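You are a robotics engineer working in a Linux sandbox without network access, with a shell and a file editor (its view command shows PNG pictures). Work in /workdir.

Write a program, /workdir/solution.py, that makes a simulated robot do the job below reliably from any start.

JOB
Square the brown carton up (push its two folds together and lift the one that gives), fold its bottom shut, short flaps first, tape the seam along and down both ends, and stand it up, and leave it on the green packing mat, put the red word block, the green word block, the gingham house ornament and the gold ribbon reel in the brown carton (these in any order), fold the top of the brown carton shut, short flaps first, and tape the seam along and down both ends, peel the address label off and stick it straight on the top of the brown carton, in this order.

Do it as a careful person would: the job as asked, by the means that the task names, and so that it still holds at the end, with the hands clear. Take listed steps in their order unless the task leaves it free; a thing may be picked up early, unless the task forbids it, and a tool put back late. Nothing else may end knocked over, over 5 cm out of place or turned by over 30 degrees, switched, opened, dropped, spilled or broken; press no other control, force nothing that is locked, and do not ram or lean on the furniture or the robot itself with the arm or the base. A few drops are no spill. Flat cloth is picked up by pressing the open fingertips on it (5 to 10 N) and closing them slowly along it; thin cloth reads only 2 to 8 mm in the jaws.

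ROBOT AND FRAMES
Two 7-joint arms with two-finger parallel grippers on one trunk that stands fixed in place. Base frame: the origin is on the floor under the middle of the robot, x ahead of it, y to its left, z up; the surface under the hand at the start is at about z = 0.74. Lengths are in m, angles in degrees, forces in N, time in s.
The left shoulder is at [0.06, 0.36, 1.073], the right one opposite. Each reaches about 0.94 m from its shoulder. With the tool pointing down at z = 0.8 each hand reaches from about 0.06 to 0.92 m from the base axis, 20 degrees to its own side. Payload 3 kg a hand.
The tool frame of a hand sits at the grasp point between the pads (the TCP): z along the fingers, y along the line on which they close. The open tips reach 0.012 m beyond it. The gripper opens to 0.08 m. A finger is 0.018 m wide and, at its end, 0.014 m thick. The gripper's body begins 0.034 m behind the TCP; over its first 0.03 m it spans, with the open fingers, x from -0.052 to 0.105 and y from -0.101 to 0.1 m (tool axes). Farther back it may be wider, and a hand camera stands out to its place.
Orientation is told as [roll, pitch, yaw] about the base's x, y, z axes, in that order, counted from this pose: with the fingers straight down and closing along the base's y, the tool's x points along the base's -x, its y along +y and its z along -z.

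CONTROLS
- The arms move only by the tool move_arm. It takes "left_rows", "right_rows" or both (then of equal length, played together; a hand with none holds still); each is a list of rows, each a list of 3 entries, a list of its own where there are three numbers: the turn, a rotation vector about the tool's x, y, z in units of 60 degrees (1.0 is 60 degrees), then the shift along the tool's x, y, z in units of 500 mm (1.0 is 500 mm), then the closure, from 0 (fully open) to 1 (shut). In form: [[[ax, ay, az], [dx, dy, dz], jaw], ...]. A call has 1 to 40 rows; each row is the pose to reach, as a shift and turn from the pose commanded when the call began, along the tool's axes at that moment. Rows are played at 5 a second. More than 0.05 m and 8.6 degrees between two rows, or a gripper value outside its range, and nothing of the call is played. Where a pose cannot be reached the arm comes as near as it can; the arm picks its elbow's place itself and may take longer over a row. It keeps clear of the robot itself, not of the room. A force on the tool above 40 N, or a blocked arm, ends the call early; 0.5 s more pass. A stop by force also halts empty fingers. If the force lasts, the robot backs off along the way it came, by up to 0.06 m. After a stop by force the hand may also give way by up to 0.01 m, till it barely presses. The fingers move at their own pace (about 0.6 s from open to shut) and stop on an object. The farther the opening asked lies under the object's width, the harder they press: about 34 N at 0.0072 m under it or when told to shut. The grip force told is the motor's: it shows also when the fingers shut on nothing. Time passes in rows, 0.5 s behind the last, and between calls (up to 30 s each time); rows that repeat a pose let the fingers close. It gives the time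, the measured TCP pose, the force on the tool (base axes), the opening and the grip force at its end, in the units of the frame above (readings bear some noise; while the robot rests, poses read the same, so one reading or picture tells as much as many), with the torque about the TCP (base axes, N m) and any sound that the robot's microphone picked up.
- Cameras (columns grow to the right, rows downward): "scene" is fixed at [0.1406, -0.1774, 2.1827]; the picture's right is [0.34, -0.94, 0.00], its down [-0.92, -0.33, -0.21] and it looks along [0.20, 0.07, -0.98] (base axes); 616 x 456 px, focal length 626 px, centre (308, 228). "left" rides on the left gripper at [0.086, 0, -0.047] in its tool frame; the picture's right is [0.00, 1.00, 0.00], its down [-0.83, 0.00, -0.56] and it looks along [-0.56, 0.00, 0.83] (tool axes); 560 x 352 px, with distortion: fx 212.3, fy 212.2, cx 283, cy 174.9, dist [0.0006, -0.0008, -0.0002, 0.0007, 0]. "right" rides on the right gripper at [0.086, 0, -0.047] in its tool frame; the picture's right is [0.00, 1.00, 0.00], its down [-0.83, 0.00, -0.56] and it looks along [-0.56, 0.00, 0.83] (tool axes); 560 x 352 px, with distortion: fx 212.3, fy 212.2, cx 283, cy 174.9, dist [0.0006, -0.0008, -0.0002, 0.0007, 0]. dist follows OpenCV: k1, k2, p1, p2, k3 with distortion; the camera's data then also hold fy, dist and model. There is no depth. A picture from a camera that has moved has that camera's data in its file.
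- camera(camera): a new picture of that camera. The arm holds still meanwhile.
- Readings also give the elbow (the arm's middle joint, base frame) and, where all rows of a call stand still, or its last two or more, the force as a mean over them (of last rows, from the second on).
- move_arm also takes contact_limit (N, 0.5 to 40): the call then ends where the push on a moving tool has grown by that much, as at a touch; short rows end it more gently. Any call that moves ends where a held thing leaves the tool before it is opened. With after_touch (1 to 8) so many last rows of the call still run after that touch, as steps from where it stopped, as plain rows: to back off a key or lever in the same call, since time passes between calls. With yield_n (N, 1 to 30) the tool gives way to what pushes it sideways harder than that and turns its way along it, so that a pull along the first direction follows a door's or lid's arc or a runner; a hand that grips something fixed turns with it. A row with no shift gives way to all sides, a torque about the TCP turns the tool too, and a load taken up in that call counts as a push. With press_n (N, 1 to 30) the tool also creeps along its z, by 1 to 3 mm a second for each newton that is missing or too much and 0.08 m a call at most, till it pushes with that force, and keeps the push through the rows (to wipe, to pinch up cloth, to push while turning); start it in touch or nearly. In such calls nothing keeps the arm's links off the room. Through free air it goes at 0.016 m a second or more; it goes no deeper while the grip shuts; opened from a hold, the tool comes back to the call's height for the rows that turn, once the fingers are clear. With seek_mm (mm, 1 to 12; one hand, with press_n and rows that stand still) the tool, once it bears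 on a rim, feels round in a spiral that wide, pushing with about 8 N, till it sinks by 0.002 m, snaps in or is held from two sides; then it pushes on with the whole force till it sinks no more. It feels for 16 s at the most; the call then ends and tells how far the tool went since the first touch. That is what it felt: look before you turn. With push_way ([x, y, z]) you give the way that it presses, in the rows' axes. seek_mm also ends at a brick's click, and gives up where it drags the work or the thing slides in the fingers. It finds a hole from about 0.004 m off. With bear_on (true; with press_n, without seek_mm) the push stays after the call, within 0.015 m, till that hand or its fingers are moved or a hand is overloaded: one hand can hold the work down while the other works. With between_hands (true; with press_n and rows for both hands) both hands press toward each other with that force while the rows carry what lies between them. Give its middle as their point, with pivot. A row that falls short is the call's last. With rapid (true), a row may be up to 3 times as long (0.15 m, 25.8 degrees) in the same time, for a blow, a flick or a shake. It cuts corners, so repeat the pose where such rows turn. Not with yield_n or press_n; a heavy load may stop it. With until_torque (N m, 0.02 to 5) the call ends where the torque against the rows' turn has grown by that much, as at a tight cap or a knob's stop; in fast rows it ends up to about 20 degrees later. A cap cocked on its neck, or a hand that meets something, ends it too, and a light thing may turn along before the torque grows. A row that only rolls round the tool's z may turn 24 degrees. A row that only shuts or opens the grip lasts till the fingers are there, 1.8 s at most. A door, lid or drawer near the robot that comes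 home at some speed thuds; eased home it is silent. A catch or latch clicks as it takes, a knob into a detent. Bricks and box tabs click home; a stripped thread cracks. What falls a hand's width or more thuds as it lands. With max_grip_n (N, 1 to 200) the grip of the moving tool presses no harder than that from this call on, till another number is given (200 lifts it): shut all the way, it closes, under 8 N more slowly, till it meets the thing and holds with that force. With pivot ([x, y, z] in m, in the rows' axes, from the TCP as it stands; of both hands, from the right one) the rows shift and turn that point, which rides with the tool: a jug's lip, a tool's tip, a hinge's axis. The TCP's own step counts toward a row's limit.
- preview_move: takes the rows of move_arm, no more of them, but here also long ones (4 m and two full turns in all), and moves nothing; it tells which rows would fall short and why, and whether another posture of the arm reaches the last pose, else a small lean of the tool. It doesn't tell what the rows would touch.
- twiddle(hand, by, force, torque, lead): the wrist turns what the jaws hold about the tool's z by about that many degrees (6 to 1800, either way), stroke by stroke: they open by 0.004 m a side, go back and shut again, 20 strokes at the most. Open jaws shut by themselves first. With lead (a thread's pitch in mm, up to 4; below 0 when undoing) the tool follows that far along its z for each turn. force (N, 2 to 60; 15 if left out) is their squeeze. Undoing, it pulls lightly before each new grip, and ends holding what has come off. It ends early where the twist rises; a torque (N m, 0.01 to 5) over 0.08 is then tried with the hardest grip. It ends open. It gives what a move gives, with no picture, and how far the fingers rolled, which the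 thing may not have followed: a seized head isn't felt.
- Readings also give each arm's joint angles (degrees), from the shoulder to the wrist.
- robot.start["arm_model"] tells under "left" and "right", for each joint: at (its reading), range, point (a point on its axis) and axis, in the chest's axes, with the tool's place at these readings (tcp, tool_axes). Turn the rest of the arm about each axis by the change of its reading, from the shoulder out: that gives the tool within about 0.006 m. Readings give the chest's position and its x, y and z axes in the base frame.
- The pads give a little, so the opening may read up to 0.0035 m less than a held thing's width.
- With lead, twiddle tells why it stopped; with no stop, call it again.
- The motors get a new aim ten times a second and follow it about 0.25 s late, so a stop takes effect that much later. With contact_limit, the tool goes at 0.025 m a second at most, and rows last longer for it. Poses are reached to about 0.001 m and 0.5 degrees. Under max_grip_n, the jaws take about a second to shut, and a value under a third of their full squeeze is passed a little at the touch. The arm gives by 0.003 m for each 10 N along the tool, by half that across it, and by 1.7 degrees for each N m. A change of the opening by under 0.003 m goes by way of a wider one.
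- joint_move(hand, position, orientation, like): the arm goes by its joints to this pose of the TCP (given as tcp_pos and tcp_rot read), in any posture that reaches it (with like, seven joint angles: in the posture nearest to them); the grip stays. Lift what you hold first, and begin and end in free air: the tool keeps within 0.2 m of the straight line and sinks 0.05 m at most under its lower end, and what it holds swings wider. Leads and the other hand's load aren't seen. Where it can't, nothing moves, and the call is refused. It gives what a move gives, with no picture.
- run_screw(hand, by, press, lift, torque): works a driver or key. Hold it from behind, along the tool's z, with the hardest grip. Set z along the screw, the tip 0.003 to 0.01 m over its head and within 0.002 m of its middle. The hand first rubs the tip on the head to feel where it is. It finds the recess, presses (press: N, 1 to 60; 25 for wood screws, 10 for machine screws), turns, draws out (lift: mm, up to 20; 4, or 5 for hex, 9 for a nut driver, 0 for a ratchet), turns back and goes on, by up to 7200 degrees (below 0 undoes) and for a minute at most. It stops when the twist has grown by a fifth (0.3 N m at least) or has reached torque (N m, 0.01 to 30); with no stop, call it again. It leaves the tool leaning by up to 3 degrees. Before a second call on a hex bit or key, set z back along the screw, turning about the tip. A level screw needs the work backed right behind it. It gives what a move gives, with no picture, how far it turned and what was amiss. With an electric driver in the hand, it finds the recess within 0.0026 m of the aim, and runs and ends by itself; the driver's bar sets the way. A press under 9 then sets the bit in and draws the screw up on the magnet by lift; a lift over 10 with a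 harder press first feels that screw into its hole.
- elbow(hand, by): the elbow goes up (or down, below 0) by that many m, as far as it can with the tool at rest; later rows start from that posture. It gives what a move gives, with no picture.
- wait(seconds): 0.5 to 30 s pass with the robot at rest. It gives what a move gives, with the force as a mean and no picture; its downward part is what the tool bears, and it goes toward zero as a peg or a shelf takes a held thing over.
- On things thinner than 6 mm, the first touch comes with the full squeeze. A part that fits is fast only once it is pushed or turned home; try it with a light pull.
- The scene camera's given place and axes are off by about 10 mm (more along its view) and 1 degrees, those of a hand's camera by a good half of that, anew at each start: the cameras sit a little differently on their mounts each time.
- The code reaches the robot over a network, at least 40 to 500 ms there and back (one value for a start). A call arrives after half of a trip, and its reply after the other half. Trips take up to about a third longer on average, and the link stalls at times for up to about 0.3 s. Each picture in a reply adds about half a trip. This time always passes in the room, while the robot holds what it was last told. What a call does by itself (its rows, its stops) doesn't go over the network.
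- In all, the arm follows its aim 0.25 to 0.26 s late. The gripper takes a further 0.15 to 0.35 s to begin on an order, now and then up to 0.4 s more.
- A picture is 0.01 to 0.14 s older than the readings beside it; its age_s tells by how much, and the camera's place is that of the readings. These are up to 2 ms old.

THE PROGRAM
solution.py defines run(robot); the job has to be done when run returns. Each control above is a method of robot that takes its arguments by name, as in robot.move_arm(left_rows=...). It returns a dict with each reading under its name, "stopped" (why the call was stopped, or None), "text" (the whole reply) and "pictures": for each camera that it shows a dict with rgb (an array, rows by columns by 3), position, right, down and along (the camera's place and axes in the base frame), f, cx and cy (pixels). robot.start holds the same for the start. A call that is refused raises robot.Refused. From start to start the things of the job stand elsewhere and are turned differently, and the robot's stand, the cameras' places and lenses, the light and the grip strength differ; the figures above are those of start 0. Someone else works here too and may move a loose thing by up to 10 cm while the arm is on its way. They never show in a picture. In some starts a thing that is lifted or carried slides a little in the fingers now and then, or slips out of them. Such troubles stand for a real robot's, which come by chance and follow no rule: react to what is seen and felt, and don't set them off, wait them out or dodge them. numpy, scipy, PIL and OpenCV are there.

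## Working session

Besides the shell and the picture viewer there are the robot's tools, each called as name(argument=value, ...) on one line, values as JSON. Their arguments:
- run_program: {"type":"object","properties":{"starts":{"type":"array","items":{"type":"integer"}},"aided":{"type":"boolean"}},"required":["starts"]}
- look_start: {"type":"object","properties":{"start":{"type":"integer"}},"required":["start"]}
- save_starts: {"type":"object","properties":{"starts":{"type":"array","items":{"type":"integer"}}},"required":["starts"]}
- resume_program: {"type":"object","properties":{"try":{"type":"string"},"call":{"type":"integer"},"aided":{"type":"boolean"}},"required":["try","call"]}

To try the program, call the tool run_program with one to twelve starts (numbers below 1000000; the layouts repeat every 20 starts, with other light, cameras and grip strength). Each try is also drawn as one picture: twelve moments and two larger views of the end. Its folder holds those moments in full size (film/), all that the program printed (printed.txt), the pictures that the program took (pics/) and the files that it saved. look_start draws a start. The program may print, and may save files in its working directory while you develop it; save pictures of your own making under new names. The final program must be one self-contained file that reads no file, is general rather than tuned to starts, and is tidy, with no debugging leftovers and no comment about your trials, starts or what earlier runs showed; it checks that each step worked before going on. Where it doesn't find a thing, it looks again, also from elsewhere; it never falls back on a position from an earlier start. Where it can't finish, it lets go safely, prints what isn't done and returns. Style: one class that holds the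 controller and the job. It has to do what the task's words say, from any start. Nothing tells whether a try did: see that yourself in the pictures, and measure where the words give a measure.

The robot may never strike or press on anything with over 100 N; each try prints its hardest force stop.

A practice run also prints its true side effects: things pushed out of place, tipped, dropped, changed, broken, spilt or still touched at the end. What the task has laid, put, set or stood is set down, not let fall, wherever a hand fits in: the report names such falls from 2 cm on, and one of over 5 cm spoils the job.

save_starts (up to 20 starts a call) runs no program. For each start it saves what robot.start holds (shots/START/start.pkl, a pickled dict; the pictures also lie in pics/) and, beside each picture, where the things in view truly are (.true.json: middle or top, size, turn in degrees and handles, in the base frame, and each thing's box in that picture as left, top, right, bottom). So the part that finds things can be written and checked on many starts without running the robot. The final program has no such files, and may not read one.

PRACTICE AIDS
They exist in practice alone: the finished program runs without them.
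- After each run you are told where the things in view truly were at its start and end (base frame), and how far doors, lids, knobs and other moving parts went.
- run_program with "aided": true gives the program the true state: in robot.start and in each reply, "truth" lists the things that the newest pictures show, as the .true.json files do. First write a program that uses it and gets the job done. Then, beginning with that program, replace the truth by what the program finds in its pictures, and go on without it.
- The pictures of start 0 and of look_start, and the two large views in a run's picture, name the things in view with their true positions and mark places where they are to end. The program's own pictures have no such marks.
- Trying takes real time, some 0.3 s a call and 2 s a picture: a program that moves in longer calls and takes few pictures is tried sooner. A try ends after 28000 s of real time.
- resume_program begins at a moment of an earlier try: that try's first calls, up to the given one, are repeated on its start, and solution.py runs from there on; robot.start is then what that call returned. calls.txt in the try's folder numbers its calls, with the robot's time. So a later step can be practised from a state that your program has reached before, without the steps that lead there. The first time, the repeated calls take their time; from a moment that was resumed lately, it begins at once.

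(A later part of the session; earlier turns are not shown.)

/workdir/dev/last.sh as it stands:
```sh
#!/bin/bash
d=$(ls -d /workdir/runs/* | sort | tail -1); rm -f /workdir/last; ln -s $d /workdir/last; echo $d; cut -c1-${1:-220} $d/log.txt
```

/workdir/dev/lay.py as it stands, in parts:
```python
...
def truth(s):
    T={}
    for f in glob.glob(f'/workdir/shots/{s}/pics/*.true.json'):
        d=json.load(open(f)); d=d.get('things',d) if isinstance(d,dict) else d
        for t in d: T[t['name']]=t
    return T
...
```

resume_program(try="050_start0", call=396, aided=true)

```text
start 0: the program ran to its end; ended at 1364 s after 225 calls; force stops 0; side effects: none; picture: runs/051_start0/film.png
truly, at the start (base frame, m): green packing mat top [0.466, -0.185, 0.74], turned -90.0 degrees; red word block middle [0.48, 0.197, 0.758], turned 6.0 degrees; brown carton inside top [0.416, -0.161, 0.818], turned -80.0 degrees; green word block middle [0.363, 0.28, 0.758], turned -130.0 degrees; gingham house ornament middle [0.381, 0.039, 0.751], turned -166.0 degrees; gold ribbon reel middle [0.38, 0.152, 0.754], turned 53.0 degrees; address label middle [0.611, 0.14, 0.815], turned -110.0 degrees; label feeder middle [0.647, 0.127, 0.777], turned -110.0 degrees; brown carton back top flap middle [0.574, -0.286, 0.751], turned to 0.0 degrees (shut 90.0, open 0.0); brown carton back wall middle [0.486, -0.301, 0.751], turned to 178.0 degrees (shut 90.0, open 0.0); red tape gun middle [0.491, -0.519, 0.769], turned 24.0 degrees; brown carton back bottom flap middle [0.399, -0.316, 0.751], turned to 0.0 degrees (shut 90.0, open 0.0); brown carton front top flap middle [0.548, -0.138, 0.742], turned to 0.0 degrees (shut 90.0, open 0.0); carton leaflet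 middle [0.868, -0.276, 0.873], turned -83.0 degrees; brown carton left top flap middle [0.538, -0.104, 0.748], turned to 0.0 degrees (shut 90.0, open 0.0); brown carton left wall middle [0.454, -0.119, 0.748], turned to 2.0 degrees (shut 90.0, open 0.0)
truly, at the end (base frame, m): brown carton middle [0.574, -0.164, 0.792], turned -90.0 degrees; green packing mat top [0.466, -0.185, 0.74], turned -90.0 degrees; red word block middle [0.492, -0.193, 0.764], turned 0.0 degrees; brown carton inside top [0.498, -0.164, 0.748], turned -90.0 degrees; green word block middle [0.498, -0.137, 0.764], turned -170.0 degrees; gingham house ornament middle [0.501, -0.166, 0.793], turned 90.0 degrees; gold ribbon reel middle [0.503, -0.162, 0.818], turned -41.0 degrees; address label middle [0.611, 0.14, 0.815], turned -110.0 degrees; red tape gun middle [0.494, -0.517, 0.769], turned 24.0 degrees; label feeder middle [0.647, 0.127, 0.777], turned -110.0 degrees; brown carton right top flap middle [0.497, -0.238, 0.836], turned to 94.9 degrees (shut 90.0, open 0.0); brown carton right wall middle [0.497, -0.276, 0.792], turned to 89.7 degrees (shut 90.0, open 0.0); brown carton left top flap middle [0.498, -0.091, 0.84], turned to 89.2 degrees (shut 90.0, open 0.0); brown carton left wall middle [0.498, -0.052, 0.792], turned to 89.7 degrees (shut 90.0, open 0.0); brown carton back top flap middle [0.451, -0.164, 0.866], turned to 53.5 degrees (shut 90.0, open 0.0); brown carton front top flap middle [0.544, -0.164, 0.866], turned to 52.8 degrees (shut 90.0, open 0.0)
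truly, parts that move: brown carton back top flap turns from 90 (shut) to 0 (open) degrees: 0 at the start, -47.1 to 90.6 on the way, 53.5 at the end; brown carton back wall turns from 90 (shut) to 0 (open) degrees: 178 at the start, 90.2 to 178 on the way, 90.3 at the end; brown carton back bottom flap turns from 90 (shut) to 0 (open) degrees: 0 at the start, 0 to 90.1 on the way, 90 at the end; brown carton front top flap turns from 90 (shut) to 0 (open) degrees: 0 at the start, -47.1 to 90.7 on the way, 52.8 at the end; brown carton left top flap turns from 90 (shut) to 0 (open) degrees: 0 at the start, -48.1 to 150.2 on the way, 89.2 at the end; brown carton left wall turns from 90 (shut) to 0 (open) degrees: 2 at the start, 2 to 89.8 on the way, 89.7 at the end; brown carton right top flap turns from 90 (shut) to 0 (open) degrees: -49.1 at the start, -49.1 to 160 on the way, 94.9 at the end; brown carton right wall turns from 90 (shut) to 0 (open) degrees: 89.8 at the start, 89.7 to 89.8 on the way, 89.7 at the end
```

```bash
cd /workdir; dev/last.sh 200 | grep -v rip; ls last | grep png | tr '\n' ' '
```

```text
/workdir/runs/051_start0
#4 true [0.522,-0.15,0.792] -85.996 off [-1.337,-0.532,0.] spread 0.9 bbf=90 btf=-47 bw=90 ftf=-47 ltf=-48 lw=89 rtf=-49 rw=89
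#7 gingham house ornament [0.381,0.039,0.] -76.000
#17 pre t=886 L [-0.2,0.1,-0.3] R [0.3,0.1,-0.2] bbf=90 fbf=90 lbf=90 ltf=-48 lw=89 rtf=-49
#17 [19,23,0,146,0,11,-12]
#22 gingham house ornament [0.477,0.216,0.] -32.000
#31 true [0.522,-0.15,0.792] -85.996 off [0.,0.,0.] spread 0.9 bbf=90 btf=-47 bw=90 ftf=-47 ltf=-48 lw=89 rtf=-49 rw=89
#36 pre t=925 L [0.1,-0.3,-0.4] R [-0.1,0.2,0.2] bbf=90 bw=90 fbf=90 ftf=-47 lbf=90 lw=89 rbf=90 rw=89
#36 [47,42,2,100,-28,32,-104]
#41 true [0.522,-0.15,0.792] -85.996 off [0.,0.,0.] spread 0.9 bbf=90 btf=-47 bw=90 ftf=-47 ltf=-48 lw=89 rtf=-49 rw=89
#41 gingham house ornament [0.002,0.003,0.001] 179.996 0
#43 gold ribbon reel [0.38,0.152,0.] 53.000
#52 true [0.522,-0.15,0.792] -85.996 off [0.,0.,0.] spread 0.9 bbf=90 btf=-47 bw=90 ftf=-47 ltf=-48 lw=89 rtf=-49 rw=89
#57 pre t=972 L [-0.3,0.4,-0.1] R [0.2,-0.,-0.2] bbf=90 btf=-47 bw=90 fbf=90 ftf=-47 lbf=89 rbf=90 rw=89
#57 [42,40,8,98,-18,39,-115]
#62 true [0.522,-0.15,0.792] -85.996 off [0.,0.,0.] spread 0.9 bbf=90 btf=-47 bw=90 ftf=-47 ltf=-48 lw=89 rtf=-49 rw=89
#62 gold ribbon reel [-0.,0.005,0.025] 48.996 0
#63 PACKED t=985 L [-0.4,-0.1,0.1] R [0.3,0.2,-0.2] bbf=90 btf=-47 bw=90 ftf=-47 ltf=-48 lw=89 rtf=-49 rw=89
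#72 shorts t=1013 L [-0.,0.,-0.1] R [0.1,0.,-0.] btf=-47 bw=90 ftf=-47 ltf=89 lw=89 rbf=89 rtf=95 rw=89
#75 true [0.522,-0.146,0.792] -85.996 off [0.8,3.6,0.] spread 1.5 bbf=90 btf=-47 bw=90 ftf=-47 ltf=89 lw=89 rtf=95 rw=89
#90 true [0.546,-0.125,0.792] -143.931 off [6.408,4.633,0.] spread 1.3 bbf=90 btf=-46 bw=90 ftf=-46 ltf=89 lw=89 rtf=94 rw=89
#101 true [0.547,-0.125,0.792] -143.931 off [1.,0.4,0.] spread 0.9 bbf=90 btf=48 bw=90 ftf=50 ltf=89 lw=89 rtf=94 rw=89
#103 RESUME t=1090 L [-0.1,0.1,-0.2] R [0.3,0.2,-0.4] btf=48 bw=90 ltf=89
#129 roller -0.2 -0.3 0.1 0.0 1.6 3.2 4.6 5.1 4.1 5.3 5.1 3.4 4.4 4.9 bbf=90 btf=90 bw=90 ftf=90 rbf=89 rtf=94 rw=89 [-2,41,21,78,47,90,56]
#129   offset 0.116 0.022
#154 roller 0.1 -0.2 0.0 -0.1 0.0 -0.0 0.0 -0.1 0.0 2.0 6.4 5.1 3.6 7.8 6.9 8.3 7.1 5.1 4.0 6.5 7.8 7.4 5.3 6.8 bbf=90 btf=90 bw=90 ftf=90 rbf=89 rtf=95 rw=89 [0,46,18,71,43,102,80]
#154   offset -0.002 0.022
#171 roller 6.8 6.8 8.3 8.4 9.6 11.0 8.8 9.7 6.2 7.4 7.3 6.4 7.3 5.5 6.8 bbf=90 btf=83 bw=90 ftf=90 ltf=90 rtf=95 rw=89 [-23,-8,4,156,55,95,-33]
#171   offset 0.001 0.022
#194 roller 0.1 0.1 -0.2 -0.2 0.2 0.0 0.1 -0.2 1.0 3.8 4.9 5.5 3.3 4.0 6.0 6.1 4.2 6.1 7.2 btf=90 bw=90 ftf=90 lbf=89 ltf=94 lw=89 rtf=95 [-27,11,4,156,53,87,-58]
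#194   offset 0.110 0.022
#199 taped t=1306 L [0.,-0.1,-0.1] R [-0.1,0.2,-4.] btf=53 bw=90 ftf=53 lbf=89 ltf=89 lw=89 rtf=95
#208 true [0.549,-0.125,0.792] -143.591 off [1.473,-0.146,0.] spread 1.3 bbf=90 btf=53 bw=90 ftf=53 ltf=89 lw=89 rtf=95 rw=89
#223 true [0.497,-0.164,0.792] -90.000 off [1.5,1.,0.] spread 1.0 bbf=90 btf=53 bw=90 ftf=52 ltf=89 lw=89 rtf=94 rw=89
#225 LABEL t=1364 L [0.2,0.1,0.1] R [0.1,0.1,0.1] btf=53 ftf=52 ltf=89 lw=89 rtf=94 rw=89
#225 END t=1364
film.png p002_scene.png p004_right.png p007_left.png p022_left.png p031_right.png p041_left.png p043_left.png p052_right.png p062_left.png p075_right.png p090_right.png p101_right.png p208_right.png p223_right.png 
```

```bash
cd /workdir; grep -v "^#.* true" last/log.txt | sed -n '/RESUME/,$p' | cut -c1-60 | tr '\n' ' '; python3 - <<'E'
import json
o=[]
for l in open('/workdir/last/truth.jsonl'):
    d=json.loads(l)
    if 148<=d['n']<=200: o.append('%d:'%d['n']+'/'.join('%.0f'%t['now'] for t in sorted(d['truth'],key=lambda t:t['name']) if 'top flap' in t['name']))
print(*o)
E
dev/m 2 1.5 p062_left.png p101_right.png p208_right.png p223_right.png
```

```text
#103 RESUME t=1090 L [-0.1,0.1,-0.2] R [0.3,0.2,-0.4] btf=48 #129 roller -0.2 -0.3 0.1 0.0 1.6 3.2 4.6 5.1 4.1 5.3 5.1 3. #129   offset 0.116 0.022 #154 roller 0.1 -0.2 0.0 -0.1 0.0 -0.0 0.0 -0.1 0.0 2.0 6.4  #154   offset -0.002 0.022 #171 roller 6.8 6.8 8.3 8.4 9.6 11.0 8.8 9.7 6.2 7.4 7.3 6.4 #171   offset 0.001 0.022 #194 roller 0.1 0.1 -0.2 -0.2 0.2 0.0 0.1 -0.2 1.0 3.8 4.9 5 #194   offset 0.110 0.022 #199 taped t=1306 L [0.,-0.1,-0.1] R [-0.1,0.2,-4.] btf=53 b #225 LABEL t=1364 L [0.2,0.1,0.1] R [0.1,0.1,0.1] btf=53 ftf #225 END t=1364 148:91/91/95 149:91/91/95 150:91/91/95 151:91/91/95 152:91/91/95 153:91/91/95 154:91/91/95 155:90/91/95/95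 156:90/91/94/95 157:90/91/94/95 158:90/91/94/95 159:89/91/94/95 160:88/91/94/95 161:87/91/94/95 162:86/91/94/95 163:86/91/94/95 164:85/91/94/95 165:84/90/90/95 166:84/90/90/95 167:84/90/90/95 168:84/90/90/95 169:85/90/90/95 170:83/90/90/95 171:83/90/90/95 172:83/90/90/95 173:90/90/91/95 174:91/91/95/95 175:91/91/95/95 176:91/91/95/95 177:91/91/95/95 178:91/91/95/95 179:91/91/95/95 180:91/91/95/95 181:91/91/95/95 182:91/91/95/95 183:91/91/95/95 184:91/91/95/95 185:91/91/95/95 186:91/91/95/95 187:91/91/95/95 188:91/91/95/95 189:91/91/95/95 190:91/91/95/95 191:91/91/95/95 192:91/91/95/95 193:91/91/95/95 194:91/91/95/95 195:91/91/95/95 196:91/91/95/95 197:66/67/89/95 198:54/54/89/95 199:54/54/89/95 200:54/54/89/95
```

View /workdir/view/a.png

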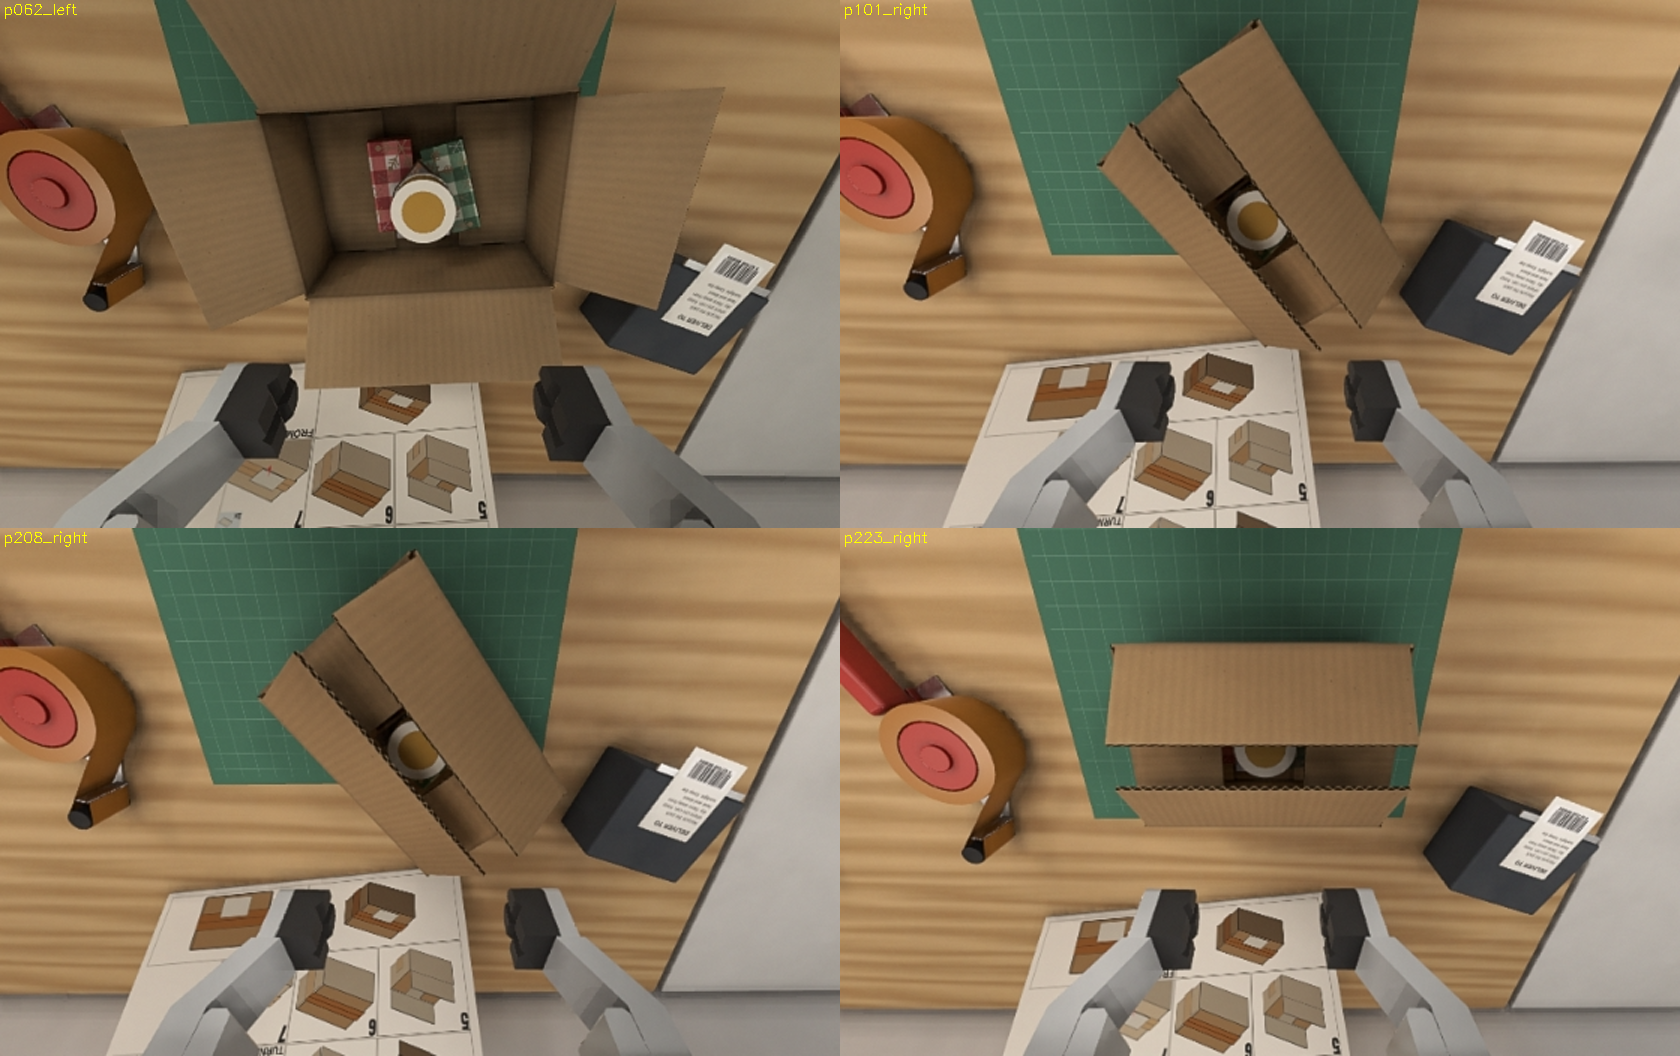

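```bash
cd /workdir; ls; ls dev src; wc -l src/*.py dev/d.py; cat src/p0.py src/p1.py
```

```text
__pycache__
dev
last
pics
runs
shots
solution.py
src
start0
view
dev:
b.sh
base0.py
core.py
d.py
e1.py
e10.py
e2.py
e3.py
e4.py
e5.py
e6.py
e7.py
e8.py
e9.py
k1.py
k2.py
k3.py
k4.py
k5.py
kin.py
last.sh
lay.py
lay2.py
lay3.py
lib.py
m
m1.py
m2.py
m3.py
mk.sh
mock.py
mont.py
q1.py
q2.py
s1.py
s2.py
s3.py
tr.py
vt.py
x0.py
x1.py
x2.py
x3.py
x4.py

src:
p0.py
p1.py
p3.py
p4.py
p5.py
p6.py
  154 src/p0.py
  137 src/p1.py
  135 src/p3.py
  114 src/p4.py
  110 src/p5.py
  115 src/p6.py
  117 dev/d.py
  882 total
"""Set up a flat carton, pack it, tape it shut and label it, with two arms."""
import itertools

import cv2
import numpy as np
from scipy import ndimage, optimize
from scipy.spatial.transform import Rotation

X, Y, Z = np.eye(3)
HANDS = ('left', 'right')
SIDE = {'left': -1, 'right': 1}
DOWN = np.diag([-1.0, 1.0, -1.0])
TABLE = 0.74

# The hand camera's place in the tool frame, and the axes (right, down, along)
# of the part of its picture that the fingers leave free.
LENS = np.array([0.086, 0.0, -0.047])
LENS_AXES = np.array([[0, 1, 0], [-0.914, 0, -0.407], [-0.407, 0, 0.914]]).T

# The carton: half its length and width over the walls, and its parts.
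HALF_L, HALF_W = 0.1125, 0.078
FLAP, BOARD = 0.074, 0.003
LONG_HINGE, SHORT_HINGE = 0.051, 0.047
FLAT_L, FLAT_W, SLOT = 0.37, 0.248, 0.15
FLOOR = TABLE + 0.0075
LYING, UPENDED, UPRIGHT = TABLE + 0.078, TABLE + 0.126, TABLE + 0.0525  # heights of its centre

# The tape gun, in its own frame: the origin on the handle, x toward the nose, y toward the roll.
ROLLER = np.array([0.2415, -0.0305, 0.0])
GUN_GRIP, GUN_TILT, GUN_HEIGHT = 0.045, 25, TABLE + 0.029

# Joint angles from which the arms can roll the carton away from the robot or toward it.
ROLL_POSTURES = {90: {'left': [8, 15, 27, 137, 79, 26, -129], 'right': [4, 7, -6, 146, 60, 48, -140]},
                 -90: {'left': [12, 30, 15, 105, 50, 85, -66], 'right': [-3, 28, 0, 106, 33, 103, -86]}}

# The things to pack: length, width and height.
ITEMS = {
    'red word block': (0.085, 0.04, 0.036),
    'green word block': (0.085, 0.04, 0.036),
    'gingham house ornament': (0.068, 0.05, 0.022),
    'gold ribbon reel': (0.054, 0.054, 0.028),
}

# Where each goes in the carton, in this order. The hand has little room in there, and comes
# with its camera away from the robot (0) or toward it (180). Seen from that side: along, across,
# height over the floor, the thing's roll and yaw, and the hand's pitch.
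SLOTS = {
    'red word block': (180, -0.027, 0.003, 0.013, -18, 0, 28),
    'green word block': (0, -0.022, 0.003, 0.014, -10, 14, 24),
    'gingham house ornament': (0, 0.003, 0.003, 0.04, 0, 0, 16),
    'gold ribbon reel': (0, 0.0, 0.003, 0.062, 0, 0, 8),
}

# Each thing as rounded boxes in its own frame:
# x, y, half length, half width, radius, height.
SHAPES = {name: [(0, 0, a / 2, b / 2, 0, c)] for name, (a, b, c) in ITEMS.items()}
SHAPES['gold ribbon reel'] = [(0, 0, 0, 0, 0.027, 0.028)]
SHAPES['label feeder'] = [(0, 0, 0.06, 0.059, 0, 0.075), (0, -0.04, 0.03, 0.045, 0, 0.076)]
SHAPES['tape gun'] = [(0.005, 0, 0.06, 0.012, 0, 0.045), (0.155, -0.02, 0.095, 0.027, 0, 0.058),
                      (0.12, 0.026, 0, 0, 0.052, 0.058)]
SHAPES['open carton'] = [(0, 0, HALF_L + 0.055, HALF_W, 0, 0.153), (0, 0, HALF_L, HALF_W + 0.055, 0, 0.157)]

# Points on the outside of a hand, in the tool frame, without the fingers.
HAND_HULL = np.array(
    [(x, y, z) for x, z in ((-0.025, -0.036), (0.025, -0.036), (-0.025, -0.1)) for y in np.linspace(-0.102, 0.102, 9)]
    + [(x, y, z) for x, z in ((-0.052, -0.04), (-0.052, -0.08), (0.05, -0.06), (0.075, -0.045),
                              (0.103, -0.035), (0.113, -0.06)) for y in (-0.02, 0.02)])


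class Trouble(Exception):
    """A step did not work and the job cannot go on."""


def vec(*parts):
    return np.array(parts, float)


def unit(v):
    return np.asarray(v, float) / np.linalg.norm(v)


def cos(deg):
    return np.cos(np.radians(deg))


def sin(deg):
    return np.sin(np.radians(deg))


def heading(deg):
    return vec(cos(deg), sin(deg), 0)


def bearing(v):
    return np.degrees(np.arctan2(v[1], v[0]))


def wrap(deg, period=360):
    return (deg + period / 2) % period - period / 2


def level(p, z=0.0):
    return vec(p[0], p[1], z)


def turn(axis, deg):
    return Rotation.from_rotvec(unit(axis) * np.radians(deg)).as_matrix()


def axes(z, x):
    """The tool's axes with the fingers along z and the camera's side toward x."""
    z = unit(z)
    x = unit(x - z * (x @ z))
    return np.column_stack([x, np.cross(z, x), z])


def leaning(inward, tilt, camera=-1):
    """The hand leans back from `inward`; its camera is outside (-1) or inside (1)."""
    return axes(inward * sin(tilt) - Z * cos(tilt), camera * inward)


def tip_edge(R, toward):
    """From the TCP to the edge of the fingertips that lies farthest `toward`."""
    return R @ vec(0.009 * np.clip(8 * (R[:, 0] @ toward), -1, 1), 0, 0.012)


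def view_pose(eye, target, right):
    """The tool's pose at which its camera looks from `eye` at `target`."""
    along = unit(target - eye)
    right = unit(right - along * (right @ along))
    camera = np.column_stack([right, np.cross(along, right), along])
    R = Rotation.from_matrix(camera @ LENS_AXES.T).as_matrix()
    return eye - R @ LENS, R


def hand_points(p, R, jaw):
    gap = 0.04 * (1 - jaw)
    fingers = [(x, side * (gap + y), z) for x in (-0.009, 0.009) for side in (-1, 1)
               for y, z in ((0, 0.012), (0.014, 0.012), (0.02, -0.01), (0.026, -0.03))]
    return p + np.vstack([HAND_HULL, fingers]) @ R.T


def clearance(points, things):
    """The least distance of the points (last axis but one) from the things."""
    least = np.full(points.shape[:-1], 1.0)
    for name, (place, yaw) in things.items():
        a, b = (points - place) @ heading(yaw), (points - place) @ heading(yaw + 90)
        for x, y, half_x, half_y, radius, height in SHAPES[name]:
            dx, dy = abs(a - x) - half_x, abs(b - y) - half_y
            aside = np.hypot(np.maximum(dx, 0), np.maximum(dy, 0)) + np.minimum(np.maximum(dx, dy), 0)
            least = np.minimum(least, np.maximum(aside - radius, points[..., 2] - TABLE - height))
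    return least.min(axis=-1)


class Packer:
    """The controller of the two arms, and the job."""

    def __init__(self, robot):
        self.robot = robot
        self.read = dict(robot.start)
        self.aim = {hand: self.pose(hand) for hand in HANDS}
        self.jaw = {hand: 0.0 for hand in HANDS}
        self.sounds = ''
        self.mount = {hand: np.zeros(6) for hand in HANDS}
        self.things = {}
        self.mat = self.centre = self.u = None

    # ------------------------------------------------------------ controller

    def call(self, control, **args):
        reply = getattr(self.robot, control)(**args)
        self.read.update(reply)
        self.sounds += ' '.join(line for line in reply['text'].split('\n') if 'heard' in line)
        return reply

    def pose(self, hand):
        R = Rotation.from_euler('xyz', self.read[hand + '_tcp_rot'], degrees=True).as_matrix()
        return vec(*self.read[hand + '_tcp_pos']), R @ DOWN

    def force(self, hand):
        """The mean force on the tool over the still rows that ended the last call."""
        return vec(*self.read[hand + '_mean force'])

    def move(self, left=None, right=None, speed=0.22, spin=40, still=0, **options):
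        """Takes the hands through waypoints (position, axes[, jaw]), both in step."""
        paths = {hand: [path] if isinstance(path, tuple) else list(path)
                 for hand, path in zip(HANDS, (left, right)) if path is not None}
        rows = {hand: [] for hand in paths}
        last = {hand: (*self.aim[hand], self.jaw[hand]) for hand in paths}
        for points in zip(*paths.values()):
            goal = {hand: (*point, last[hand][2])[:3] for hand, point in zip(paths, points)}
            twist = {h: Rotation.from_matrix(last[h][1].T @ goal[h][1]).as_rotvec() for h in paths}
            seconds = max(max(np.linalg.norm(goal[h][0] - last[h][0]) / speed,
                              np.degrees(np.linalg.norm(twist[h])) / spin) for h in paths)
            count = max(1, int(np.ceil(5 * seconds - 1e-6)))
            for hand in paths:
                (p, R, _), (q, _, jaw) = last[hand], goal[hand]
                rows[hand] += [(p + (q - p) * k, R @ Rotation.from_rotvec(twist[hand] * k).as_matrix(), jaw)
                               for k in np.arange(1, count + 1) / count]
            last = goal
        for hand in paths:
            rows[hand] += rows[hand][-1:] * still
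        total = len(rows[hand])
        for part in np.array_split(np.arange(total), -(-total // 40)):
            reply = self.play({hand: [rows[hand][i] for i in part] for hand in paths}, options)
            if reply['stopped']:
                break
        return reply

    def play(self, rows, options):
        args = {}
        for hand, poses in rows.items():
            p0, R0 = self.aim[hand]
            args[hand + '_rows'] = [
                [(Rotation.from_matrix(R0.T @ R).as_rotvec(degrees=True) / 60).tolist(),
                 (R0.T @ (p - p0) / 0.5).tolist(), float(jaw)] for p, R, jaw in poses]
        reply = self.call('move_arm', **args, **options)
        short = 'out of reach' in reply['text']
        for hand, poses in rows.items():
            self.aim[hand], self.jaw[hand] = poses[-1][:2], poses[-1][2]
            if reply['stopped'] or short or 'press_n' in options:
                p, R = self.pose(hand)
                give = R.T @ vec(*reply[hand + '_contact_force']) * vec(0.00015, 0.00015, 0.0003)
                self.aim[hand] = p - R @ give, R
        if short:
            raise Trouble('a pose is out of reach')
        if reply['stopped'] and 'contact_limit' not in options:
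            raise Trouble('a move was stopped: ' + reply['stopped'])
        return reply

    def move_one(self, hand, path, **options):
        return self.move(**{hand: path}, **options)

    def move_both(self, place, steps, **options):
        """Takes each hand through place(hand, *step) for all steps."""
        return self.move(*([place(hand, *step) for step in steps] for hand in HANDS), **options)

    def shifted(self, hand, by):
        p, R = self.aim[hand]
        return p + by, R

    def grip(self, hand, jaw, **options):
        self.move_one(hand, (*self.aim[hand], jaw), still=2, **options)
        return self.read[hand + '_grip_width']

    def swing(self, hand, pose, like=None):
        """Goes through free air by the joints, into the posture nearest to `like`."""
        p, R = pose[:2]
        rpy = Rotation.from_matrix(R @ DOWN).as_euler('xyz', degrees=True)
        if like is None:
            azimuth = bearing(p - 0.21 * R[:, 2] - vec(0.06, -0.36 * SIDE[hand], 0))
            yaw = wrap(bearing(-R[:, 0]) - 50 * SIDE[hand]) + 50 * SIDE[hand]
            like = [SIDE[hand] * azimuth, 15, 0, 125, 0, 50, SIDE[hand] * (azimuth - yaw)]
        try:
            reply = self.call('joint_move', hand=hand, position=p.tolist(), orientation=rpy.tolist(),
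                              like=[float(q) for q in like])
        except self.robot.Refused as refusal:
            raise Trouble('the %s arm cannot get there: %s' % (hand, refusal))
        self.aim[hand] = self.pose(hand) if reply['stopped'] else (p, R)
        if reply['stopped']:
            raise Trouble('a move was stopped: ' + reply['stopped'])

    def free_height(self):
        """The height at which a hand passes over all that is on the table."""
        return (TABLE + 0.05 if self.centre is None else self.centre[2]) + 0.185

    def rise(self, *hands):
        """Lifts the hands to the free height and draws each a little to its own side."""
        paths = {}
        for hand in hands:
            p, R = self.aim[hand]
            p = level(p, max(p[2], self.free_height()))
            paths[hand] = [(p, R), (p - SIDE[hand] * 0.05 * Y, R)]
        self.move(**paths)

    def hover(self, place, step, postures=None):
        """Swings both hands to over place(hand, *step), well apart, and takes them there."""
        goal = {hand: place(hand, *step) for hand in HANDS}
        over = {hand: (level(p, max(p[2], self.free_height())), R, jaw) for hand, (p, R, jaw) in goal.items()}
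        for hand in sorted(HANDS, key=lambda h: SIDE[h] * (goal[h][0] - self.aim[h][0])[1]):
            p, R, _ = over[hand]
            self.swing(hand, (p - SIDE[hand] * 0.06 * Y, R), postures and postures[hand])
        self.move(**{hand: [over[hand], goal[hand]] for hand in HANDS})

    def rest_pose(self, hand):
        return vec(0.45, self.mat[1] + (0.42 if hand == 'left' else -0.36), 1.08), DOWN

    def park(self, hand):
        if np.linalg.norm(self.aim[hand][0] - self.rest_pose(hand)[0]) > 0.01:
            self.swing(hand, self.rest_pose(hand))
```

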